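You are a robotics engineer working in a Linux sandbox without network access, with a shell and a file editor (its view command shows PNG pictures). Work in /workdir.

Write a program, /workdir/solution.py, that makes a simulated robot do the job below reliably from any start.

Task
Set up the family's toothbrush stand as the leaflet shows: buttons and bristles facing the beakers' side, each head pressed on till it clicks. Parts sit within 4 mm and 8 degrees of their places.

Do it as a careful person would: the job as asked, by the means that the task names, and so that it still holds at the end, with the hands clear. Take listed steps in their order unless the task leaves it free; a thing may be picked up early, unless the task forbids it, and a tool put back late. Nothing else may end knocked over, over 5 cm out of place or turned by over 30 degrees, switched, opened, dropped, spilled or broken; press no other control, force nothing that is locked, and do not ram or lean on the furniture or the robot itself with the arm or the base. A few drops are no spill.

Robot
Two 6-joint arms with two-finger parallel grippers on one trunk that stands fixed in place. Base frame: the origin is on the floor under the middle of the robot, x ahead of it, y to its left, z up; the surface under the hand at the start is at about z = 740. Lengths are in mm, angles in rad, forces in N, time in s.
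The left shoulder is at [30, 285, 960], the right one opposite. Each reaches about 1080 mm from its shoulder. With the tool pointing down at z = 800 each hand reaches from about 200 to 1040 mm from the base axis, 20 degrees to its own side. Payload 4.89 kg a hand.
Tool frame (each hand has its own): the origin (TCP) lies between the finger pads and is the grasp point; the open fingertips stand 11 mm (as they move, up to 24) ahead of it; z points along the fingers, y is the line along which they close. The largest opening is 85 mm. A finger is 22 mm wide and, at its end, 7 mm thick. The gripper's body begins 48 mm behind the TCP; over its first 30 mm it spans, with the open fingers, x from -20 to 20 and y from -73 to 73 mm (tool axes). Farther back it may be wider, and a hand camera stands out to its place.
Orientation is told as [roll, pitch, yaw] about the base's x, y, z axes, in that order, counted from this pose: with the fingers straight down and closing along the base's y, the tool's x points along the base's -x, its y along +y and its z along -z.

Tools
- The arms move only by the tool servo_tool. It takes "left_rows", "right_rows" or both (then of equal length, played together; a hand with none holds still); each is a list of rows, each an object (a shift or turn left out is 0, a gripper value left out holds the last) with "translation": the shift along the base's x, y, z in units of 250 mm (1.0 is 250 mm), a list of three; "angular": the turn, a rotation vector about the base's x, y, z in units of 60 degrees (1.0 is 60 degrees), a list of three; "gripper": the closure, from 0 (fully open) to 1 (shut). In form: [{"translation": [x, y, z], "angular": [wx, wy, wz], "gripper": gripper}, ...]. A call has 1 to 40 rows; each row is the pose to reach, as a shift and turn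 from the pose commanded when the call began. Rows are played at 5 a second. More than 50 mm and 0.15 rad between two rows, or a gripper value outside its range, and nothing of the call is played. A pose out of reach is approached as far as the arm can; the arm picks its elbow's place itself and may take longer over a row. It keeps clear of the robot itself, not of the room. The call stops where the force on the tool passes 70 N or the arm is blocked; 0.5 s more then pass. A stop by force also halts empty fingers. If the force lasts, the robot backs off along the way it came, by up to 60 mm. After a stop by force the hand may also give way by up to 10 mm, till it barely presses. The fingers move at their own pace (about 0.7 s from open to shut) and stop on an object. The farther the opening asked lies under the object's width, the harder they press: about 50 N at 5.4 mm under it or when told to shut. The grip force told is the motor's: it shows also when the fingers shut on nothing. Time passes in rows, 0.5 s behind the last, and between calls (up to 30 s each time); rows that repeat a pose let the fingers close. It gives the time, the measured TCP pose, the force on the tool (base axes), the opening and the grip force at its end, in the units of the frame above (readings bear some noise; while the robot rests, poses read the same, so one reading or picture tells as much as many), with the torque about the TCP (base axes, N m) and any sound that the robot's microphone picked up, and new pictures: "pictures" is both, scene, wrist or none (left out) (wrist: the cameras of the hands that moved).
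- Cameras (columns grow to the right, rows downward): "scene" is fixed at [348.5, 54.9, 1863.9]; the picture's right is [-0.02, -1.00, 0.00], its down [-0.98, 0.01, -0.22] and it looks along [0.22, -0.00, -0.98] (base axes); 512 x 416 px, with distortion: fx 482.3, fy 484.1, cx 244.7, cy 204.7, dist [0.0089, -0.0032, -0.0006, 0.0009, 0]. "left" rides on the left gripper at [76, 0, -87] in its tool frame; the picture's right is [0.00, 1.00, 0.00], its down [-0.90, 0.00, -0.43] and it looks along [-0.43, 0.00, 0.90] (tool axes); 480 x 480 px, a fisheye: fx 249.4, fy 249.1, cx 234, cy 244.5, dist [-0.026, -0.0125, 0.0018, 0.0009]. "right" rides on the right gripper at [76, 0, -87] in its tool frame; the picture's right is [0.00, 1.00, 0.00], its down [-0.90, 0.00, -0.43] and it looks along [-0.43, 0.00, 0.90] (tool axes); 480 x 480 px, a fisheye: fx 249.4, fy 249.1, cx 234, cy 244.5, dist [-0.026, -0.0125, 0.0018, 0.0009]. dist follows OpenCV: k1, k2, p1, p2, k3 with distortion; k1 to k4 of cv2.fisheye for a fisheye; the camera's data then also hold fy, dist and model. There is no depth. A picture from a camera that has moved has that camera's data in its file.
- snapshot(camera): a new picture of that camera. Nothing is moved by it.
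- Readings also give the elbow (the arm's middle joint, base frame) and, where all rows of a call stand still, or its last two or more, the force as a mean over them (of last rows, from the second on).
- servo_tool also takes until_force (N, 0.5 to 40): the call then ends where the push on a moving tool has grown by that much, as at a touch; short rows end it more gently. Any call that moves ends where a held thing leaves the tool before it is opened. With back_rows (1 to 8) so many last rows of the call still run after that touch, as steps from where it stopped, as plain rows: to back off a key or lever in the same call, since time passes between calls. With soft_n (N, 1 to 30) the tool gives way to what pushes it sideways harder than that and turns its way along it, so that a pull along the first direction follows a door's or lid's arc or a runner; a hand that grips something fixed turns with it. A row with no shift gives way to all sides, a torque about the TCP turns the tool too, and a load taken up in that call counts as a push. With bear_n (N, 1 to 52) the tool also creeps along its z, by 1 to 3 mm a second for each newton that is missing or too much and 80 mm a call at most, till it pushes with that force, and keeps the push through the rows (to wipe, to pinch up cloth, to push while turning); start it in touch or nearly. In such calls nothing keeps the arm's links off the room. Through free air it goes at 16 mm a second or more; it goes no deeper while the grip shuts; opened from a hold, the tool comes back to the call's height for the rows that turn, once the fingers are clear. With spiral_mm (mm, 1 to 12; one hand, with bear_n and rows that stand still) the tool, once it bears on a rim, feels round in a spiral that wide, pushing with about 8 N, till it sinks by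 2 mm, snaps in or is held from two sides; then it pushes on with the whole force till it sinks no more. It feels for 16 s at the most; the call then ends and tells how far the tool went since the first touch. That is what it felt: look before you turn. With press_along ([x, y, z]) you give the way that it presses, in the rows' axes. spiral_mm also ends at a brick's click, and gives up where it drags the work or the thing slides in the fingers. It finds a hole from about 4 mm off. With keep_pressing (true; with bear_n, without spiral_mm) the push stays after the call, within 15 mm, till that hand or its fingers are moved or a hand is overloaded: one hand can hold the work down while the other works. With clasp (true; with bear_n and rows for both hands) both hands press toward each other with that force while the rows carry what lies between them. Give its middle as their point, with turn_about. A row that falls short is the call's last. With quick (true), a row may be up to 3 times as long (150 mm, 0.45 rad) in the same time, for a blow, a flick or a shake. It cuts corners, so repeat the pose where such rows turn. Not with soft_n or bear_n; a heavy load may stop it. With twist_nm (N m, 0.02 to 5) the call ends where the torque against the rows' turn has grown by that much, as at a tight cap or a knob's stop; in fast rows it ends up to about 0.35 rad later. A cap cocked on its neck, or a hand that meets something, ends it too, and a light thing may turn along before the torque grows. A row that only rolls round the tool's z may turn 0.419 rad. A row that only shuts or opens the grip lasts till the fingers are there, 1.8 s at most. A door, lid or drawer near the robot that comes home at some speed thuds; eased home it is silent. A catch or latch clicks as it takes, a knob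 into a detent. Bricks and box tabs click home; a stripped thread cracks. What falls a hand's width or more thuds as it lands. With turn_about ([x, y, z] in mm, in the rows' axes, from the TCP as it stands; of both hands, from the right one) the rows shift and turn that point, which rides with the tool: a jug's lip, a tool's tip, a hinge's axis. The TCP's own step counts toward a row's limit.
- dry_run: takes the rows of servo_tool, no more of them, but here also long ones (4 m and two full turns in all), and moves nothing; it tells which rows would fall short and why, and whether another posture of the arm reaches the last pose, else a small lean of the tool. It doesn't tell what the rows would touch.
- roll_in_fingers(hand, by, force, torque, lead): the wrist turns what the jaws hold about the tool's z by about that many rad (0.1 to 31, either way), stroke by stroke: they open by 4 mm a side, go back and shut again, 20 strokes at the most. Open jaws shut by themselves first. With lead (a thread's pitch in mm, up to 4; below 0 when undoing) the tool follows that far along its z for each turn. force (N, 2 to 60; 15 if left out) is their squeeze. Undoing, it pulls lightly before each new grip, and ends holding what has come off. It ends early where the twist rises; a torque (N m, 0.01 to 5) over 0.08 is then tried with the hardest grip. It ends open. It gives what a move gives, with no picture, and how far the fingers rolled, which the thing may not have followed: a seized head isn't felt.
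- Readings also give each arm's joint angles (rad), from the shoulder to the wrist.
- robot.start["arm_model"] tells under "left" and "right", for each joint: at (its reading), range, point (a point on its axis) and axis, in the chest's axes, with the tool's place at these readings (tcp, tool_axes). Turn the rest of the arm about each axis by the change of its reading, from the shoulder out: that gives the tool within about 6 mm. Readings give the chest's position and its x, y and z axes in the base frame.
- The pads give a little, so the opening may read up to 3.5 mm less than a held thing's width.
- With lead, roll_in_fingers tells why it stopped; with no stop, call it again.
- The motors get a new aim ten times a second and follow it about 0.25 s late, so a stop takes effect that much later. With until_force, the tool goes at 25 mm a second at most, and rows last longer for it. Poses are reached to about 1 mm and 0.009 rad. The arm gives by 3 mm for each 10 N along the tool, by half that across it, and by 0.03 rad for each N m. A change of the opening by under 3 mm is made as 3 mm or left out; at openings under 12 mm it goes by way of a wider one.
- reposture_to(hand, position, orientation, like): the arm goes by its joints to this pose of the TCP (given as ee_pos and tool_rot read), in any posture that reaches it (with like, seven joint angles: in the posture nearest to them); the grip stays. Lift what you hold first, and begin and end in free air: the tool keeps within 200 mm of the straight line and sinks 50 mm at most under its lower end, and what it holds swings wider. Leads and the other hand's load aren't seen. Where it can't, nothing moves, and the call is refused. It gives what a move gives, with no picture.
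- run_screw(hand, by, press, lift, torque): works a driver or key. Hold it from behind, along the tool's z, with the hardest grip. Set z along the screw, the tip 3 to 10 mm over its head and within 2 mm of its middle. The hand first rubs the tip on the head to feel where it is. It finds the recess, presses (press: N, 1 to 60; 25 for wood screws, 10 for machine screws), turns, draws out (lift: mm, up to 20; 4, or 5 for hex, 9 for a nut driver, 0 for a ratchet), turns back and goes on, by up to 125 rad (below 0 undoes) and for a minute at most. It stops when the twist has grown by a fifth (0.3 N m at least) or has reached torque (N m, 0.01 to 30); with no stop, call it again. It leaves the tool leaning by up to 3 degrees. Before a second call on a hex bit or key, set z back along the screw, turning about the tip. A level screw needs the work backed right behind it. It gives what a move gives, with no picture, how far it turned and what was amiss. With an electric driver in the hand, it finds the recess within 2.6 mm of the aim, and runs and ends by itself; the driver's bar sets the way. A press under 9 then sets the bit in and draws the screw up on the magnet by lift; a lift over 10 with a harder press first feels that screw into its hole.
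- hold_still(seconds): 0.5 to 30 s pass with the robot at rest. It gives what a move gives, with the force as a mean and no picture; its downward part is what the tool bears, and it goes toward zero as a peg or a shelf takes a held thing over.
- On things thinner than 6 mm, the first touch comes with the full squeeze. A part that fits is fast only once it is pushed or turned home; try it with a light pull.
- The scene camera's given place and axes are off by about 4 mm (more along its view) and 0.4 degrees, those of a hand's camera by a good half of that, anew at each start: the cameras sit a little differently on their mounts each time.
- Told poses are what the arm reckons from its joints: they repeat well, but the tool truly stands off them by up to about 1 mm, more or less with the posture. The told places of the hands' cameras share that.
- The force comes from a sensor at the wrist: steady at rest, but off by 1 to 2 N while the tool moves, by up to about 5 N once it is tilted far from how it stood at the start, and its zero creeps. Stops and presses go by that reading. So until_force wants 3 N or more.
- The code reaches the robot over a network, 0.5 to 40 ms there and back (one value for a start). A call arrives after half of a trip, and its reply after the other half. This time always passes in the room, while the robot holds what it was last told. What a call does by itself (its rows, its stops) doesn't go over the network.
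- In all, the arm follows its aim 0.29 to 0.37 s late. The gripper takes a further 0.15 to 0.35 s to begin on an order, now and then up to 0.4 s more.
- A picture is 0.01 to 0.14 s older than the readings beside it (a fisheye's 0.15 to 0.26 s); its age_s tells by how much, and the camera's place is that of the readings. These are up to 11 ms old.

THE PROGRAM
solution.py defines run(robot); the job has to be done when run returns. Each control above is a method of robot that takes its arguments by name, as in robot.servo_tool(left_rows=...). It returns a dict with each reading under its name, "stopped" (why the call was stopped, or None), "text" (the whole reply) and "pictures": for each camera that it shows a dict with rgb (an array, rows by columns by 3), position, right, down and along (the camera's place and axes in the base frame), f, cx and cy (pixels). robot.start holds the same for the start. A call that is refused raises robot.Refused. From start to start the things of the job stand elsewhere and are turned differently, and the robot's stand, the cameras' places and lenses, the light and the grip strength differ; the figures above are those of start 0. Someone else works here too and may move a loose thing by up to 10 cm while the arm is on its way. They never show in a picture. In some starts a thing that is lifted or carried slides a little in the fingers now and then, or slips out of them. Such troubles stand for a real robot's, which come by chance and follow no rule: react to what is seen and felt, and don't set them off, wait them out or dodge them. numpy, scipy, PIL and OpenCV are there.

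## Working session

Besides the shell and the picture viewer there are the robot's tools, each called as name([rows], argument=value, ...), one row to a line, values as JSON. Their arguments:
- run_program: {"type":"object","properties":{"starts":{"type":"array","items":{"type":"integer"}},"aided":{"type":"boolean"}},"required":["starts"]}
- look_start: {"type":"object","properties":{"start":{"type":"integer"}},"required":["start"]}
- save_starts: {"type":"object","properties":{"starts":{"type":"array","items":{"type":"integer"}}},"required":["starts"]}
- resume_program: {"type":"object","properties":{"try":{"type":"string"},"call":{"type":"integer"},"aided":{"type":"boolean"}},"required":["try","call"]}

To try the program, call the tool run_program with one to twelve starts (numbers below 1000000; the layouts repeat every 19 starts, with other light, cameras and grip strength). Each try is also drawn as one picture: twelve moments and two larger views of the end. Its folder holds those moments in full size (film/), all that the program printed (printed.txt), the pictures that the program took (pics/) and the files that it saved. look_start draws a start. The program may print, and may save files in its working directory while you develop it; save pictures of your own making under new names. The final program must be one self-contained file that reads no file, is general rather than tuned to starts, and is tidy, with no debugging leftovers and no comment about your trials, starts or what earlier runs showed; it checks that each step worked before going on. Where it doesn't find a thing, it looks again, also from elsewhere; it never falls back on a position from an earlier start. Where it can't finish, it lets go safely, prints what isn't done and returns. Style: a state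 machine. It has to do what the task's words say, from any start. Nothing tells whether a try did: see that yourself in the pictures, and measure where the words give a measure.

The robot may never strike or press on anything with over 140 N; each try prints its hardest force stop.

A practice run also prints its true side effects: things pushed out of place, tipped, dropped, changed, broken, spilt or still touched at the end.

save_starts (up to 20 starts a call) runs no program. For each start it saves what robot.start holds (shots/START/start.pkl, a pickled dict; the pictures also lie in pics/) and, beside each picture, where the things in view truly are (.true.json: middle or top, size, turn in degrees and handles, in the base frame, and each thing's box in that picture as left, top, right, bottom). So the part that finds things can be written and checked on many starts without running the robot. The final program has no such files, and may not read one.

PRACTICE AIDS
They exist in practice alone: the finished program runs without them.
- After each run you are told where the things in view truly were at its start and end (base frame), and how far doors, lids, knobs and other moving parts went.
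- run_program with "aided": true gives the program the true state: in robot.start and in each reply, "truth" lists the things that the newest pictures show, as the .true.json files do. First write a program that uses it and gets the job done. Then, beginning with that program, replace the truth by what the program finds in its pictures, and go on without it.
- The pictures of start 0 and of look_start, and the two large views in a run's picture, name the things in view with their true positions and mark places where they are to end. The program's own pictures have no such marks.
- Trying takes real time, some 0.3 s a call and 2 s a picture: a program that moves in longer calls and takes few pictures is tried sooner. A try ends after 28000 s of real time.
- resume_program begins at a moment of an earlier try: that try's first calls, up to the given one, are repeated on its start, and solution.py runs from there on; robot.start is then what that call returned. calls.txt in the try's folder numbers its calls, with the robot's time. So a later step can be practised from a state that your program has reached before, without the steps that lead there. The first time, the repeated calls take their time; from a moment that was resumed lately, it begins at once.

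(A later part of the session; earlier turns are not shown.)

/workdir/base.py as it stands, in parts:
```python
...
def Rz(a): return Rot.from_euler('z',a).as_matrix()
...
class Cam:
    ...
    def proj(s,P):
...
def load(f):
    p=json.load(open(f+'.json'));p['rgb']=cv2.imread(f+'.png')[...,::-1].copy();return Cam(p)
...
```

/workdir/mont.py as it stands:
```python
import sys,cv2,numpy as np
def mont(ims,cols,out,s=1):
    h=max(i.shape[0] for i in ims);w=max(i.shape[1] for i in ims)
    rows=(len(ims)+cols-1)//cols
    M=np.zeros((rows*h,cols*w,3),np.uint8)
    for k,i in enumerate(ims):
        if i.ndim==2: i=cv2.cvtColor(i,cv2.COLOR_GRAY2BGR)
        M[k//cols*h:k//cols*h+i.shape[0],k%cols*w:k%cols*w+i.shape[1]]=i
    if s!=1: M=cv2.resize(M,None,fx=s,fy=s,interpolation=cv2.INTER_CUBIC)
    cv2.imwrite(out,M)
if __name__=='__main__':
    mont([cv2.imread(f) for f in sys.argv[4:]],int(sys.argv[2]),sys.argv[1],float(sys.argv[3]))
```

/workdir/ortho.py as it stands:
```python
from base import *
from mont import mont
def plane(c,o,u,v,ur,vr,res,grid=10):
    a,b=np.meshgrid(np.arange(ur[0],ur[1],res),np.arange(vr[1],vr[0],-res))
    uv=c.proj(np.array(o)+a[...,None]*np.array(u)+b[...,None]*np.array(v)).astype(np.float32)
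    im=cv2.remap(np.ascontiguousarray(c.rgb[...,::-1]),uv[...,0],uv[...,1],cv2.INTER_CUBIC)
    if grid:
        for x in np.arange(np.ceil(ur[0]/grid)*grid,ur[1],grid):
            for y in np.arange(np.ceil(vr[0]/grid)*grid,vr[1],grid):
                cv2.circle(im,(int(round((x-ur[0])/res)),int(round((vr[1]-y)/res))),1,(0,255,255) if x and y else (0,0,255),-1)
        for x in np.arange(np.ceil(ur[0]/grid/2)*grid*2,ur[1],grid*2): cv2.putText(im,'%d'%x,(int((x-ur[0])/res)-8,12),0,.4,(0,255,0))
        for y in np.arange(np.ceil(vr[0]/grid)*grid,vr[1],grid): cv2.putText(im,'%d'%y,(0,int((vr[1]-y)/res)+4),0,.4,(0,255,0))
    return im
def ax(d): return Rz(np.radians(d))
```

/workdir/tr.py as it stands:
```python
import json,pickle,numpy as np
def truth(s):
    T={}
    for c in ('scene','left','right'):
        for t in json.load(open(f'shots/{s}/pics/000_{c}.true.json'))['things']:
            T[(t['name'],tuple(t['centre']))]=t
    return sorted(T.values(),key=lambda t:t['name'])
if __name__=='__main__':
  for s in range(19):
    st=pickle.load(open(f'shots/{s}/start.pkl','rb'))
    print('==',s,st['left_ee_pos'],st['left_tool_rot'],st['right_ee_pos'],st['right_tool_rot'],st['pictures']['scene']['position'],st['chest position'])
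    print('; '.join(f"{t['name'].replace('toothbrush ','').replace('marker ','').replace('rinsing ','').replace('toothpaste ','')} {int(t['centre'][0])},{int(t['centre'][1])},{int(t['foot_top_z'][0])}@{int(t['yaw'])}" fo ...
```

run_program(starts=[0], aided=true)

```text
start 0: the program ran to its end; ended at 330 s after 209 calls; force stops 0; side effects: tb paste broken; picture: runs/009_start0/film.png
truly, at the start (base frame, mm): toothbrush stand middle [612.0, 58.0, 760.0], turned 129.0 degrees; pink toothbrush handle middle [751.0, 493.0, 819.0], turned -99.0 degrees; pink marker ring middle [734.0, -137.0, 744.0], turned 141.0 degrees; head cover middle [547.0, 361.0, 753.0], turned 25.0 degrees; blue toothbrush handle middle [784.0, 321.0, 819.0], turned -64.0 degrees; blue marker ring middle [571.0, -188.0, 744.0], turned -80.0 degrees; head cover middle [695.0, 267.0, 753.0], turned -77.0 degrees; green toothbrush handle middle [855.0, 312.0, 819.0], turned -106.0 degrees; green marker ring middle [541.0, -253.0, 744.0], turned 99.0 degrees; head cover middle [752.0, 406.0, 753.0], turned 123.0 degrees; purple rinsing beaker middle [548.0, 429.0, 780.0], turned 78.0 degrees; teal rinsing beaker middle [824.0, 171.0, 780.0], turned -137.0 degrees; clear hood middle [499.0, -159.0, 779.0], turned 54.0 degrees; red toothpaste tube middle [534.0, -300.0, 806.0], turned -10.0 degrees; brush head middle [672.0, -148.0, 788.0], turned -106.0 degrees; brush head middle [659.0, -192.0, 788.0], turned -106.0 degrees
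truly, at the end (base frame, mm): toothbrush stand middle [613.0, 58.0, 760.0], turned 129.0 degrees; pink toothbrush handle middle [650.0, -48.0, 827.0], turned 128.0 degrees; pink marker ring middle [649.0, -48.0, 882.0], turned 179.0 degrees; head cover middle [547.0, 361.0, 753.0], turned 25.0 degrees; blue toothbrush handle middle [784.0, 321.0, 819.0], turned -64.0 degrees; blue marker ring middle [571.0, -188.0, 744.0], turned -80.0 degrees; head cover middle [579.0, -52.0, 753.0], turned -154.0 degrees; green toothbrush handle middle [855.0, 312.0, 819.0], turned -106.0 degrees; green marker ring middle [541.0, -253.0, 744.0], turned 99.0 degrees; head cover middle [752.0, 406.0, 753.0], turned 123.0 degrees; purple rinsing beaker middle [655.0, 56.0, 788.0], turned -66.0 degrees; teal rinsing beaker middle [824.0, 171.0, 780.0], turned -137.0 degrees; clear hood middle [581.0, 145.0, 805.0], turned 130.0 degrees; red toothpaste tube middle [519.0, 110.0, 814.0], turned -50.0 degrees; brush head middle [654.0, -44.0, 927.0], turned 128.0 degrees; brush head middle [590.0, 130.0, 805.0], turned 130.0 degrees
-196.5  769.9] F [-0.4  0.1  0.3] gap 20.9 50.2  
lift [ 108.7 -196.1 1060.3] F [ 0.   0.5 -0.3] gap 20.9 50.0  
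off 1.5 0 0 [-103.6   34.5  990.2] F [-0.7  0.3  0.8] gap 20.9 50.0  STOP
off 0 1.5 0 [-104.7   36.   990.3] F [-0.4  1.   0.4] gap 20.9 49.5  STOP
off 0 -1.5 0 [-105.2   32.9  990.1] F [-0.4  0.9  1.1] gap 20.9 50.0  STOP
off -2.5 0 0 [-107.5   34.6  990.3] F [-0.   0.3  0.7] gap 20.9 49.7  STOP
off 0 0 8 [-105.5   34.5  990.1] F [-0.4  0.5  0.3] gap 20.9 49.6  STOP
lower [-105.2   34.6  990.1] F [-0.3  0.5  1.6] gap 20.9 49.9  STOP
[('sh handle', [-106.0, 38.3, 828.0], 129.0, 0, [748.0, 907.0]), ('rker ring', [-105.3, 39.0, 883.0], 179.0, 0, [878.0, 887.0]), ('ead cover', [-64.0, 95.7, 753.0], -154.0, 180, [740.0, 767.0]), ('rush head', [-105.4, 32.6, 927.0], 128.0, 5, [891.0, 962.0])]
grip [-225.8  120.7  806.4] F [-0.3  0.5  0.6] gap 13.1 49.6  
lift [-224.6  121.1 1039.7] F [-0.7  0.9  0. ] gap 13.1 49.8  
lower [ 70.  -24.7 826.2] F [-0.5  0.7 -6.2] gap 12.8 49.7  STOP
press [ 69.9 -24.9 826.2] F [-0.4  1.  -3.2] gap 12.8 49.7  
press [ 69.8 -24.9 826.2] F [-0.3  1.1  3.1] gap 12.8 49.7  
press [ 69.8 -24.9 826.2] F [0.8 1.7 7.3] gap 13.1 49.7  
press [ 70.  -25.3 823.5] F [0.1 1.5 6.4] gap 13.1 49.1  
back [ 69.9 -25.2 823.5] F [-0.8  0.6  0.4] gap 12.8 49.5  
[('ead cover', [-64.0, 95.7, 753.0], -154.0, 180, [740.0, 767.0]), ('rush head', [-105.4, 32.6, 927.0], 128.0, 5, [891.0, 962.0]), ('rush head', [69.6, -28.4, 805.0], 130.0, 0, [771.0, 840.0])]
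grip [-95.5 225.6 812.1] F [-0.2  0.3  1. ] gap 40.0 22.5  
lift [ -96.   225.1 1059.8] F [-0.4  0.5 -0.9] gap 40.0 22.3  
lower [ 87.6 -30.5 840.4] F [-0.7  1.  -0.3] gap 40.0 22.2  STOP
[('ead cover', [-64.0, 95.7, 753.0], -154.0, 180, [740.0, 767.0]), ('lear hood', [87.0, -30.9, 805.0], 130.0, 6, [763.0, 848.0]), ('rush head', [-105.4, 32.6, 927.0], 128.0, 5, [891.0, 962.0]), ('rush head', [69.6, -28.4, 805.0], 130.0, 0, [771.0, 840.0])]
grip [ 326.6 -186.   816.5] F [-0.5  0.5  0.6] gap 52.0 2.4  
lift [ 327.4 -185.5 1059.5] F [-0.3  0.6 -0.2] gap 52.0 3.0  
lower [-28.  -30.2 809.7] F [-1.3  0.7  0.4] gap 51.1 0.0  
[('ng beaker', [-28.8, -31.6, 788.0], -66.0, 0, [748.0, 828.0])]
grip [-226.3  288.   866.1] F [ 0.1  0.1 -0.3] gap 8.8 49.8  
lift [-227.3  287.9 1060. ] F [ 0.1 -0.6 -1.9] gap 8.8 50.1  
lower [100.2  37.3 874.1] F [ 0.1 -0.3  0.2] gap 8.8 50.2  STOP
[('ush stand', [-0.6, -0.4, 760.0], 129.0, 0, [740.0, 781.0]), ('aste tube', [99.3, 39.2, 814.0], -50.0, 0, [748.0, 880.0])]
```

```bash
cd /workdir; cat runs/009*/printed.txt | head -62 | cut -c1-330
```

```text
touch [ 30.2  -0.1 793.6] F [-0.1  0.3  1.1] gap 0.0 39.9  STOP
touch [ 87.3 -29.9 786.7] F [-0.7 -0.4  0.7] gap 0.0 40.3  STOP
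touch [  29.7 -100.4  763.5] F [0.1 0.7 1. ] gap 0.0 40.4  STOP
grip [ 247.7 -383.6  856.2] F [-0.  -0.2  0.4] gap 27.2 49.7  
lift [ 247.8 -383.4 1059.7] F [-0.1 -0.  -1.7] gap 27.2 49.7  
off 1.5 0 0 [-104.1   37.6  874.6] F [-1.   0.  -0.9] gap 27.2 49.3  
off 0 1.5 0 [-104.7   38.5  875.3] F [-0.7 -0.5 -1. ] gap 27.2 49.7  
off 0 0 5 [-105.5   38.2  875.3] F [-0.5  0.4 -0.2] gap 27.2 50.1  
off -2.5 0 0 [-107.    38.2  885.8] F [-0.6 -0.1  1.5] gap 27.2 49.7  STOP
off 0 -2.5 0 [-105.3   35.5  874.9] F [-0.5  0.2 -0.5] gap 27.2 49.6  
lower [-105.9   37.6  864.2] F [-1.3 -0.5  0.7] gap 27.2 49.6  STOP
[('ush stand', [0.1, 0.3, 760.0], 129.0, 0, [740.0, 781.0]), ('sh handle', [-105.3, 39.0, 827.0], 129.0, 0, [748.0, 907.0])]
grip [-227.6   29.9  765.7] F [-0.1  0.3  0.3] gap 16.7 49.8  
lift [-227.6   29.6  999.7] F [-0.7  0.6 -0.2] gap 16.7 49.4  
off 1.5 0 0 [-103.5   38.8  919.6] F [-0.6  0.1  0.3] gap 16.7 49.8  
off 0 1.5 0 [-104.1   39.1  920.6] F [-0.5  0.  -0.1] gap 16.7 49.4  
off -2.5 0 0 [-107.6   38.7  920.2] F [-0.6 -0.1  0.2] gap 16.7 49.6  
off 0 -2.5 0 [-105.3   35.1  932.4] F [-0.1  0.1  1.2] gap 16.7 49.8  STOP
lower [-105.4   38.   903.4] F [-0.4  0.3  1.3] gap 16.7 50.1  STOP
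grip [-199.4   82.7  806.3] F [-0.5 -0.2  0.6] gap 13.1 49.6  
lift [-199.8   83.4 1020.3] F [-0.5  0.4  0.2] gap 13.1 49.4  
off 1.5 0 0 [-104.3   38.2  952.6] F [-1.   0.4  6.2] gap 13.1 49.5  
off 0 1.5 0 [-105.1   38.6  952.6] F [-0.4  0.2  1.2] gap 12.8 50.1  STOP
off -2.5 0 0 [-107.2   38.   952.9] F [-0.2  0.1  0.9] gap 12.8 49.3  STOP
off 0 -2.5 0 [-105.4   35.8  952.8] F [-0.6  0.4  1.3] gap 12.8 49.5  STOP
lower [-105.    38.   950.9] F [-0.1 -0.  -1.2] gap 12.8 50.2  STOP
press [-105.2   38.3  949.7] F [-0.5  0.4 -1. ] gap 12.8 49.9  
press [-105.2   38.   947. ] F [-0.7  0.4 -0.6] gap 12.8 49.3  
press [-105.2   38.   946.9] F [-0.8  0.6  2.6] gap 12.8 49.6  
press [-105.3   38.1  946.3] F [-0.4 -0.   6.3] gap 12.8 49.8  
press [-105.5   38.1  945.8] F [-0.1  0.6  9.9] gap 13.1 49.4  
press [-105.8   38.2  945.5] F [ 0.4  0.3 12. ] gap 13.1 49.1  
press [-105.4   37.4  944.8] F [-0.1  1.5 15.5] gap 13.1 49.3  
back [-105.3   38.   944.8] F [-1.   0.5  3.1] gap 12.8 49.8  
[('sh handle', [-105.3, 39.0, 827.0], 129.0, 0, [748.0, 907.0]), ('rker ring', [-105.3, 39.0, 883.0], 180.0, 0, [878.0, 887.0]), ('rush head', [-105.7, 35.5, 927.0], 129.0, 0, [893.0, 961.0])]
grip [ 109.6 -196.5  769.9] F [-0.4  0.1  0.3] gap 20.9 50.2  
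lift [ 108.7 -196.1 1060.3] F [ 0.   0.5 -0.3] gap 20.9 50.0  
off 1.5 0 0 [-103.6   34.5  990.2] F [-0.7  0.3  0.8] gap 20.9 50.0  STOP
off 0 1.5 0 [-104.7   36.   990.3] F [-0.4  1.   0.4] gap 20.9 49.5  STOP
off 0 -1.5 0 [-105.2   32.9  990.1] F [-0.4  0.9  1.1] gap 20.9 50.0  STOP
off -2.5 0 0 [-107.5   34.6  990.3] F [-0.   0.3  0.7] gap 20.9 49.7  STOP
off 0 0 8 [-105.5   34.5  990.1] F [-0.4  0.5  0.3] gap 20.9 49.6  STOP
lower [-105.2   34.6  990.1] F [-0.3  0.5  1.6] gap 20.9 49.9  STOP
[('sh handle', [-106.0, 38.3, 828.0], 129.0, 0, [748.0, 907.0]), ('rker ring', [-105.3, 39.0, 883.0], 179.0, 0, [878.0, 887.0]), ('ead cover', [-64.0, 95.7, 753.0], -154.0, 180, [740.0, 767.0]), ('rush head', [-105.4, 32.6, 927.0], 128.0, 5, [891.0, 962.0])]
grip [-225.8  120.7  806.4] F [-0.3  0.5  0.6] gap 13.1 49.6  
lift [-224.6  121.1 1039.7] F [-0.7  0.9  0. ] gap 13.1 49.8  
lower [ 70.  -24.7 826.2] F [-0.5  0.7 -6.2] gap 12.8 49.7  STOP
press [ 69.9 -24.9 826.2] F [-0.4  1.  -3.2] gap 12.8 49.7  
press [ 69.8 -24.9 826.2] F [-0.3  1.1  3.1] gap 12.8 49.7  
press [ 69.8 -24.9 826.2] F [0.8 1.7 7.3] gap 13.1 49.7  
press [ 70.  -25.3 823.5] F [0.1 1.5 6.4] gap 13.1 49.1  
back [ 69.9 -25.2 823.5] F [-0.8  0.6  0.4] gap 12.8 49.5  
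[('ead cover', [-64.0, 95.7, 753.0], -154.0, 180, [740.0, 767.0]), ('rush head', [-105.4, 32.6, 927.0], 128.0, 5, [891.0, 962.0]), ('rush head', [69.6, -28.4, 805.0], 130.0, 0, [771.0, 840.0])]
grip [-95.5 225.6 812.1] F [-0.2  0.3  1. ] gap 40.0 22.5  
lift [ -96.   225.1 1059.8] F [-0.4  0.5 -0.9] gap 40.0 22.3  
lower [ 87.6 -30.5 840.4] F [-0.7  1.  -0.3] gap 40.0 22.2  STOP
[('ead cover', [-64.0, 95.7, 753.0], -154.0, 180, [740.0, 767.0]), ('lear hood', [87.0, -30.9, 805.0], 130.0, 6, [763.0, 848.0]), ('rush head', [-105.4, 32.6, 927.0], 128.0, 5, [891.0, 962.0]), ('rush head', [69.6, -28.4, 805.0], 130.0, 0, [771.0, 840.0])]
grip [ 326.6 -186.   816.5] F [-0.5  0.5  0.6] gap 52.0 2.4  
lift [ 327.4 -185.5 1059.5] F [-0.3  0.6 -0.2] gap 52.0 3.0  
lower [-28.  -30.2 809.7] F [-1.3  0.7  0.4] gap 51.1 0.0  
[('ng beaker', [-28.8, -31.6, 788.0], -66.0, 0, [748.0, 828.0])]
grip [-226.3  288.   866.1] F [ 0.1  0.1 -0.3] gap 8.8 49.8  
```

```bash
cd /workdir
python3 -c "
from ortho import *
import glob
fs=sorted(glob.glob('runs/009_start0/pics/*right.png'))[1:];print([f[-13:-10] for f in fs])
Z=[0,0,1]
ims=[plane(load(f[:-4]),[640,120,1050],ax(-20)[:,0],Z,(-170,170),(-40,330),.55,grid=20) for f in fs[:3]]
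mont(ims,3,'v/a.png')
fs=sorted(glob.glob('runs/009_start0/pics/*t.png'))[5:];print([f[-13:-4] for f in fs])
mont([cv2.imread(f)[110:410,100:380] for f in fs if '000' not in f][4:],7,'v/b.png')
"
```

```text
['004', '006', '009', '227', '230', '233', '236', '240']
['/056_left', '/088_left', '/125_left', '/158_left', '/169_left', '/179_left', '/185_left', '/188_left', '/190_left', '/194_left', '/196_left', '/200_left', '/206_left', '/209_left', '/211_left', '/215_left', '/219_left', '227_right', '230_right', '233_right', '236_right', '240_right']
```

View /workdir/v/a.png

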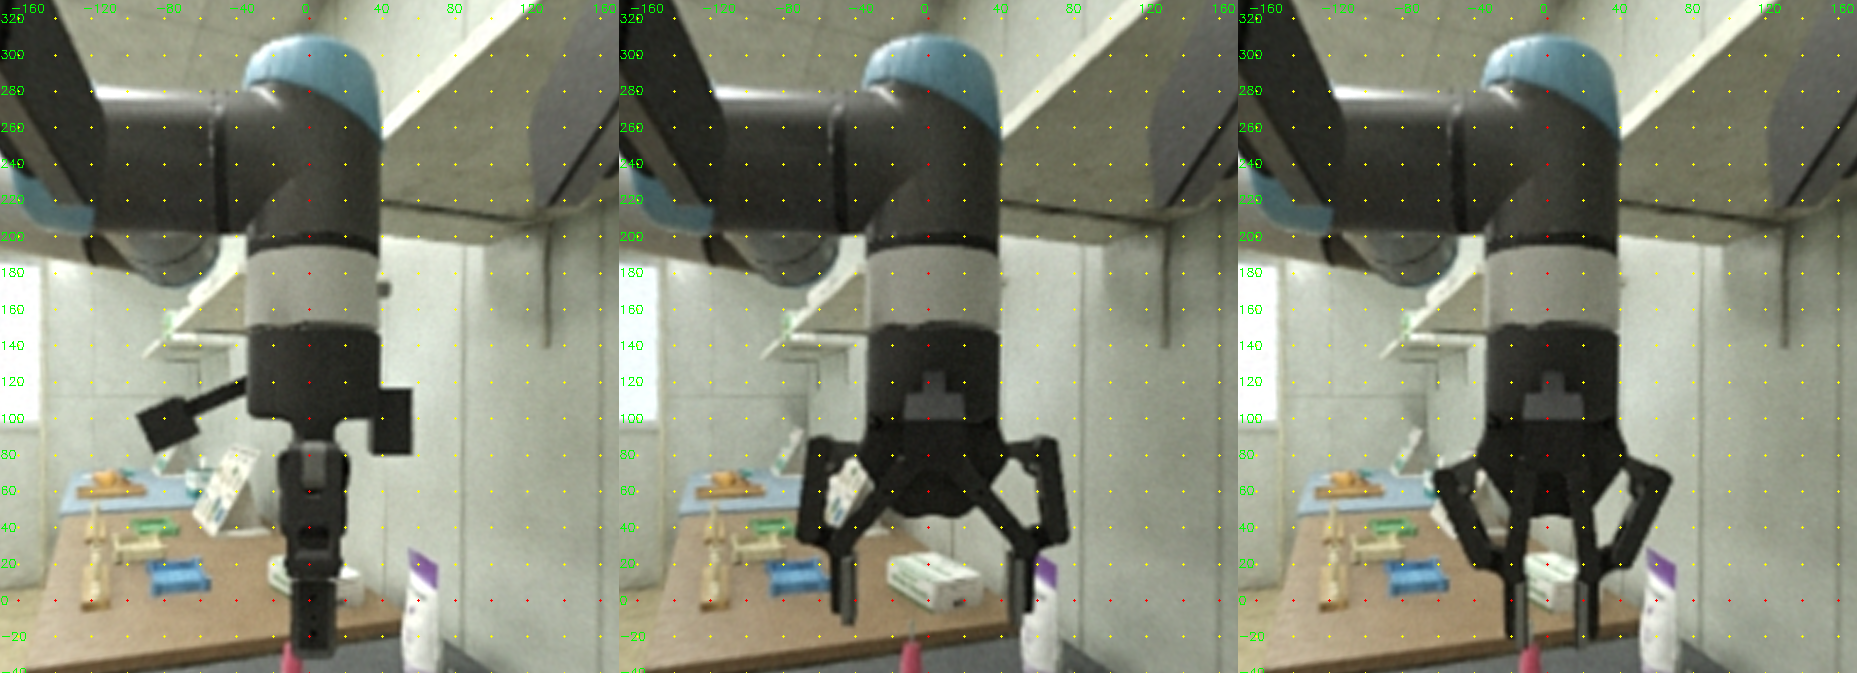

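View /workdir/v/b.png

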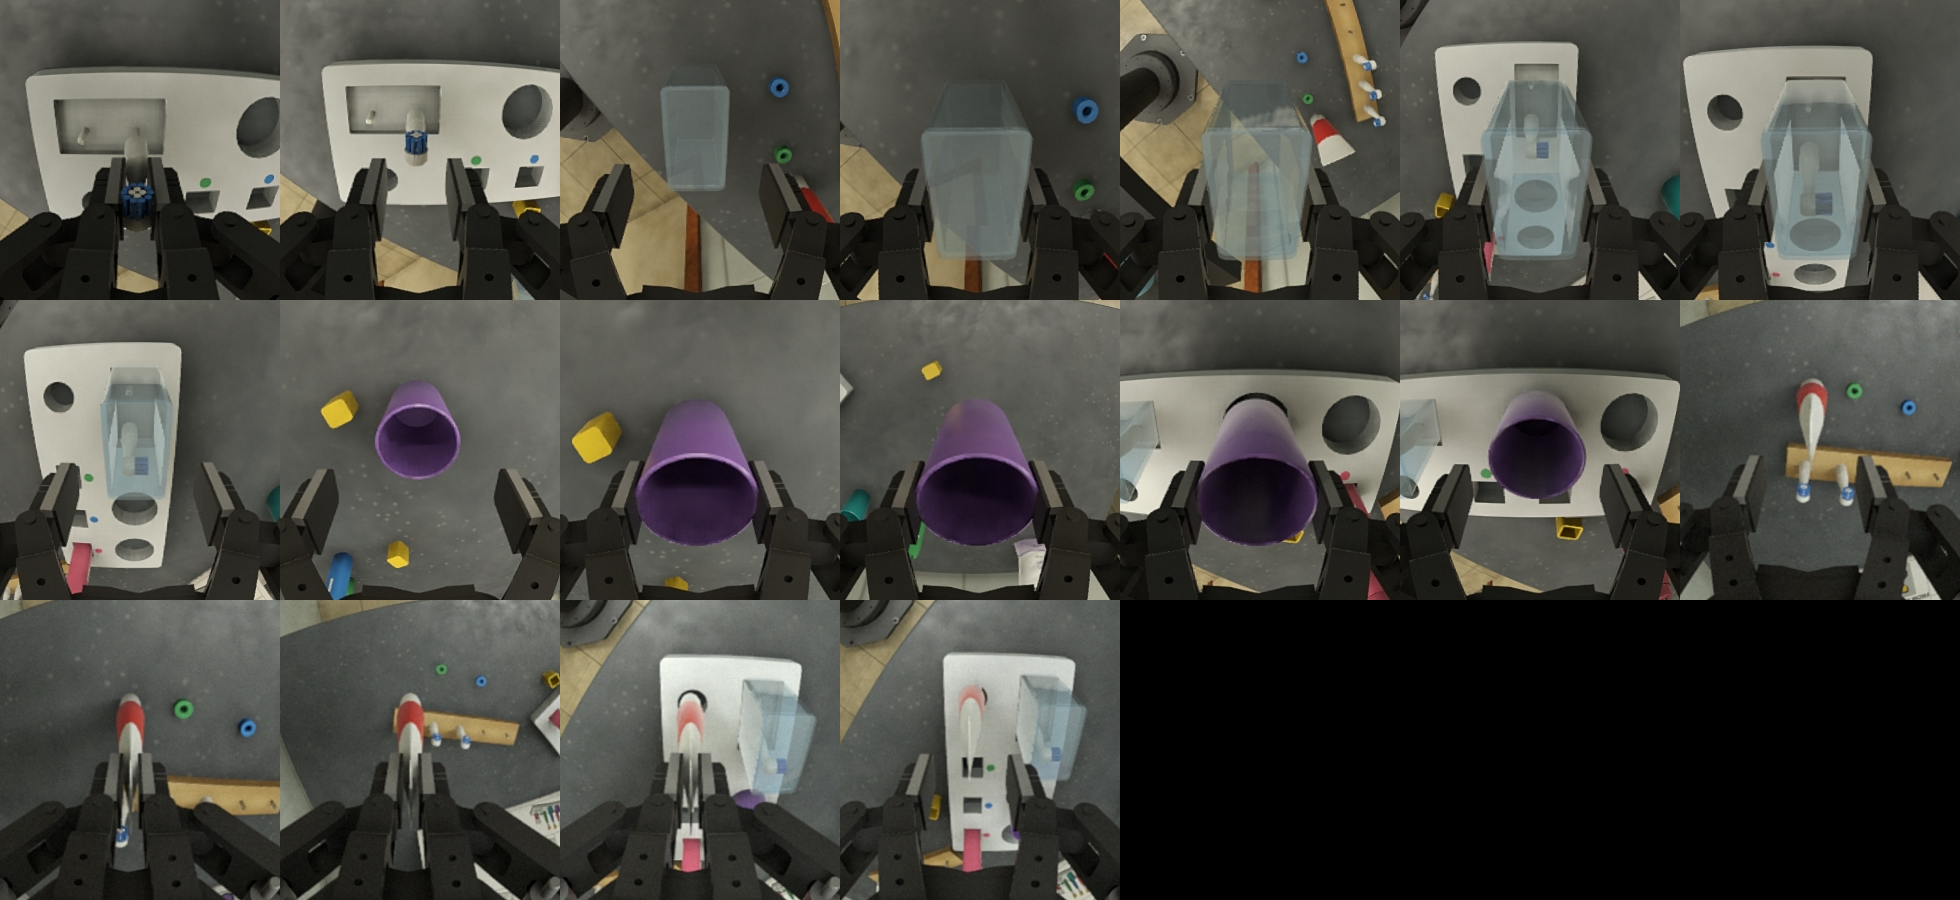

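```bash
cd /workdir
cat > col.py <<'E'
from base import *
from tr import truth
import collections
np.set_printoptions(precision=2,suppress=True,linewidth=200)
D=collections.defaultdict(list)
for s in range(19):
    st=pickle.load(open(f'shots/{s}/start.pkl','rb'));T=truth(s)
    for h in ('left','right'):
        c=Cam(st['pictures'][h]);im=cv2.GaussianBlur(c.rgb.astype(np.float32),(0,0),.7)
        ok=lambda uv:uv[1]<270 and np.hypot(*(uv-[234,244]))<225 or (170<uv[0]<300 and uv[1]<385 and uv[1]>20)
        g=np.stack(np.meshgrid(np.arange(480,850,10),np.arange(-400,500,10),[740]),-1).reshape(-1,3);uv=c.proj(g);uv=uv[[ok(u) for u in uv]].astype(int)
        tab=np.median(im[uv[:,1],uv[:,0]],0);D['table'].append(np.r_[tab/tab.mean(),tab.mean()/100])
        for t in T:
            P=np.array(t['centre']);n=t['name'].replace('toothbrush ','');R=Rz(np.radians(t['yaw']))
            pts={n:P}
            if 'stand' in n: pts={n:P+R@[30,0,10]}
            if 'ring' in n: pts={n:P+[0,5,4]}
            if 'tube' in n: pts={n:P+[0,0,-25],'tubetop':P+[0,0,50]}
            if 'hood' in n: pts={n:P+[0,0,30],'hoodlow':P+[0,0,-30]}
            if 'handle' in n: pts={n:P+[0,0,35]}
            if 'brush head' in n: pts={'shank':P+R@[0,3,-15],'bristle':P+R@[0,-4,30],'rack':P+R@[23,3,-34]}
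            for n,p in pts.items():
                u=c.proj(p)
                if ok(u):
                    v=im[int(round(u[1])),int(round(u[0]))]/tab
                    hsv=cv2.cvtColor((v/4).astype(np.float32)[None,None],cv2.COLOR_RGB2HSV)[0,0]
                    hh=hsv[0] if not ('pink' in n or 'red' in n) else (hsv[0]+180)%360-180
                    D[n].append([hh,hsv[1],hsv[2]*4])
for n,v in sorted(D.items()): print(n.ljust(22),len(v),*np.percentile(v,[5,25,50,75,95],axis=0).T)
E
python3 col.py
```

```text
blue handle            13 [209.03 209.69 210.61 211.12 211.81] [0.65 0.67 0.68 0.69 0.7 ] [1.35 1.8  1.82 1.94 2.09]
blue marker ring       24 [210.29 211.81 212.55 213.84 219.08] [0.23 0.38 0.49 0.58 0.63] [1.17 1.34 1.51 1.67 1.77]
bristle                58 [213.83 216.4  218.01 220.   231.99] [0.03 0.19 0.35 0.44 0.52] [1.43 1.56 1.7  2.01 2.25]
clear hood             19 [199.22 203.37 205.14 207.57 212.14] [0.11 0.13 0.14 0.15 0.2 ] [1.13 1.17 1.24 1.36 1.51]
green handle           9 [127.24 129.28 131.61 132.4  132.98] [0.48 0.51 0.52 0.52 0.54] [1.16 1.35 1.49 1.54 1.68]
green marker ring      23 [124.58 129.48 131.35 134.05 137.2 ] [0.16 0.21 0.34 0.43 0.47] [0.98 1.28 1.43 1.57 1.89]
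head cover             56 [43.68 45.51 46.53 47.61 49.54] [0.39 0.6  0.7  0.72 0.77] [1.33 2.21 2.38 2.57 2.79]
hoodlow                26 [189.82 198.4  201.52 207.56 209.69] [0.06 0.11 0.12 0.13 0.16] [0.87 0.95 1.06 1.13 1.2 ]
pink handle            2 [-14.74 -14.24 -13.61 -12.98 -12.47] [0.56 0.57 0.58 0.58 0.59] [1.79 1.85 1.93 2.01 2.08]
pink marker ring       26 [-19.31 -14.26 -13.11 -11.93  -9.63] [0.16 0.38 0.43 0.49 0.56] [1.12 1.45 1.66 2.01 2.32]
purple rinsing beaker  20 [269.28 272.5  273.98 276.4  288.29] [0.09 0.4  0.44 0.45 0.47] [0.81 0.89 0.98 1.39 1.66]
rack                   66 [28.6  34.27 36.1  37.33 39.23] [0.11 0.25 0.37 0.42 0.45] [1.5  1.72 1.88 2.04 2.31]
red toothpaste tube    20 [ 1.9   2.14  2.6   3.04 11.69] [0.12 0.7  0.74 0.75 0.76] [1.02 1.19 1.68 1.82 1.89]
shank                  65 [ 18.75  28.37  32.8   35.6  185.28] [0.04 0.07 0.12 0.19 0.27] [1.34 1.46 1.89 2.11 2.28]
stand                  29 [  4.89  20.31 221.63 303.52 355.11] [0.01 0.02 0.02 0.03 0.04] [1.86 2.11 2.21 2.36 2.55]
table                  38 [0.93 0.98 1.   1.02 1.05] [1.01 1.02 1.02 1.03 1.04] [0.91 0.95 0.98 1.   1.04] [0.75 0.82 0.88 1.02 1.13]
teal rinsing beaker    17 [176.42 179.47 180.33 182.63 185.07] [0.07 0.58 0.67 0.7  0.9 ] [0.42 0.62 0.86 1.11 1.6 ]
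tubetop                16 [11.27 28.39 32.08 37.44 46.34] [0.03 0.05 0.07 0.08 0.12] [1.2  1.75 2.08 2.32 2.42]
```

```bash
cd /workdir && ls && cat base.py && cat kin.py
```

```text
base.py
col.py
fit1.py
kin.py
lf.py
mont.py
ortho.py
pics
runs
shots
solution.py
start0
t1.py
tr.py
v
import numpy as np, cv2, pickle, json
from scipy.spatial.transform import Rotation as Rot
DOWN=np.diag([-1.,1,-1])
CAM_AT=np.array([76.,0,-87])
def rpy(r): return Rot.from_euler('xyz',r).as_matrix()@DOWN
def Rz(a): return Rot.from_euler('z',a).as_matrix()
def Ry(a): return Rot.from_euler('y',a).as_matrix()
def Rx(a): return Rot.from_euler('x',a).as_matrix()
class Cam:
    def __init__(s,p):
        s.p=np.array(p['position'],float)
        M=np.array([p['right'],p['down'],p['along']],float)
        u,_,v=np.linalg.svd(M); s.R=u@v
        s.fx,s.fy,s.cx,s.cy=p['f'],p.get('fy',p['f']),p['cx'],p['cy']
        s.d=np.array(p.get('dist',[0]*5),float); s.fish=p.get('model')=='fisheye'
        s.rgb=p.get('rgb')
        s.K=np.array([[s.fx,0,s.cx],[0,s.fy,s.cy],[0,0,1]])
    def proj(s,P):
        q=(np.asarray(P,float)-s.p)@s.R.T
        x,y,z=q[...,0],q[...,1],q[...,2]
        if s.fish:
            r=np.hypot(x,y)+1e-9; t=np.arctan2(r,z); t2=t*t
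            k=t*(1+t2*(s.d[0]+t2*(s.d[1]+t2*(s.d[2]+t2*s.d[3]))))/r
            return np.stack([s.fx*x*k+s.cx,s.fy*y*k+s.cy],-1)
        x=x/z;y=y/z;r2=x*x+y*y;k1,k2,p1,p2,k3=s.d
        k=1+r2*(k1+r2*(k2+r2*k3))
        return np.stack([s.fx*(x*k+2*p1*x*y+p2*(r2+2*x*x))+s.cx,s.fy*(y*k+p1*(r2+2*y*y)+2*p2*x*y)+s.cy],-1)
    def ray(s,uv):
        uv=np.asarray(uv,float)
        x=(uv[...,0]-s.cx)/s.fx;y=(uv[...,1]-s.cy)/s.fy
        if s.fish:
            td=np.hypot(x,y)+1e-9;t=td.copy()
            for _ in range(8):
                t2=t*t;t=td/(1+t2*(s.d[0]+t2*(s.d[1]+t2*(s.d[2]+t2*s.d[3]))))
            q=np.stack([x/td*np.sin(t),y/td*np.sin(t),np.cos(t)],-1)
        else:
            u=cv2.undistortPoints(uv.reshape(-1,1,2),s.K,s.d).reshape(uv.shape)
            q=np.concatenate([u,np.ones(u.shape[:-1]+(1,))],-1);q/=np.linalg.norm(q,axis=-1,keepdims=True)
        return q@s.R
    def at_z(s,uv,z):
        d=s.ray(uv);return s.p+d*((z-s.p[2])/d[...,2])[...,None]
def load(f):
    p=json.load(open(f+'.json'));p['rgb']=cv2.imread(f+'.png')[...,::-1].copy();return Cam(p)
class Arm:
    def __init__(s,robot,hand):
        s.r=robot;s.h=hand;s.take(robot.start)
    def take(s,o):
        s.o=o;s.p=np.array(o[s.h+'_ee_pos']);s.R=rpy(o[s.h+'_tool_rot']);s.gap=o[s.h+'_finger_gap'];s.F=np.array(o[s.h+'_contact_force']);s.T=np.array(o[s.h+'_torque'])
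        return o
    def go(s,p=None,R=None,g=None,step=40,hold=1,**kw):
        p=s.p if p is None else np.array(p,float);R=s.R if R is None else R
        d=p-s.p;w=Rot.from_matrix(R@s.R.T).as_rotvec()
        n=int(max(1,np.ceil(np.linalg.norm(d)/step),np.ceil(np.linalg.norm(w)/.13)))
        rows=[dict(translation=list(d*min(1,(k+1)/n)/250),angular=list(w*min(1,(k+1)/n)/(np.pi/3))) for k in range(n+hold)]
        if g is not None:
            for r in rows:r['gripper']=g
        o=s.take(s.r.servo_tool(**{s.h+'_rows':rows},**kw))
        if o['stopped'] and 'as much as was asked' not in o['stopped']: print('stopped',o['stopped'])
        return o
    def snap(s):
        return Cam(s.r.snapshot(camera=s.h)['pictures'][s.h])
from base import *
from tr import truth
def ik(side,p,R):
    B=np.array([60,420*side,960.]);z=R[:,2];W3=p-242*z-B
    r=np.hypot(*W3[:2]);phi=np.arctan2(W3[1],W3[0])+side*np.arcsin(min(1,134/r))
    h=np.array([np.cos(phi),np.sin(phi),0]);l=np.array([-h[1],h[0],0])
    a=np.cross(z,l);a/=np.linalg.norm(a);W2=W3-100*a
    u,v=W2@h,W2[2];d=np.hypot(u,v)
    q7=np.arctan2(-np.cross(a,-R[:,0])@z,a@-R[:,0])
    return d,q7,phi
if __name__=='__main__':
  st=pickle.load(open('shots/0/start.pkl','rb'))
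  for s,h in ((1,'left'),(-1,'right')): print(ik(s,np.array(st[h+'_ee_pos']),rpy(st[h+'_tool_rot'])))
  for s in range(19):
    T=truth(s);g=lambda n:[t for t in T if n in t['name']]
    S=g('stand')[0];sy=np.radians(S['yaw']);W=lambda x,y,z:np.r_[(S['centre']+Rz(sy)@[x,y,0])[:2],z]
    hs=sorted(g('brush head'),key=lambda t:-t['centre'][1]);h0=np.array(hs[0]['centre']);dh=(np.array(hs[1]['centre'])-h0)
    heads=[dict(centre=h0+k*dh,yaw=hs[0]['yaw']) for k in range(5)]
    jobs=[]
    for c,x in (('pink',-105),('blue',-45),('green',15)): jobs.append(('H',g(c+' toothbrush')[0],858,W(x,38,895),[90,-90],[0]))
    for c,x in (('pink',-105),('blue',-45),('green',15)): jobs.append(('r',g(c+' marker')[0],765,W(x,38,935),range(0,360,30),range(0,360,30)))
    for k,x in enumerate((-105,-45,15)): jobs.append(('h',heads[k],805,W(x,38,965),range(0,360,15),[0]))
    for k,x in enumerate((-105,-45,15)): jobs.append(('c',g('cover')[k],770,W(x,34,995),range(0,360,90),[0,180]))
    for k,x in enumerate((70,106)): jobs.append(('s',heads[3+k],805,W(x,-25,840),range(0,360,15),[0]))
    jobs.append(('O',g('hood')[0],810,W(88,-30,910),[0,180],[0,180]))
    for c,x in (('purple',-103),('teal',-28)): jobs.append(('B',g(c)[0],810,W(x,-30,850),range(0,360,30),range(0,360,30)))
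    jobs.append(('T',g('tube')[0],850,W(100,38,890),[0,180],[0,180]))
    out=[]
    for n,t,zg,P,rels,syms in jobs:
        p=np.r_[t['centre'][:2],zg];found=None
        for tilt in (0,10,-10,20,-20,30,-30,40,50,60):
            for side in (1,-1):
                for rel in rels:
                    G=Rz(np.radians(rel))@Ry(np.radians(-tilt))@DOWN
                    d,q,_=ik(side,p+[0,0,30],Rz(np.radians(t['yaw']))@G)
                    if d>808 or abs(q)>3:continue
                    for sym in syms:
                        d,q,_=ik(side,P,Rz(sy+np.radians(sym))@G)
                        if d<808 and abs(q)<3: found=found or ('L' if side>0 else 'R')+(str(tilt) if tilt else '')
            if found:break
        out.append(f'{n}:{found}')
    print(s,' '.join(out))
```

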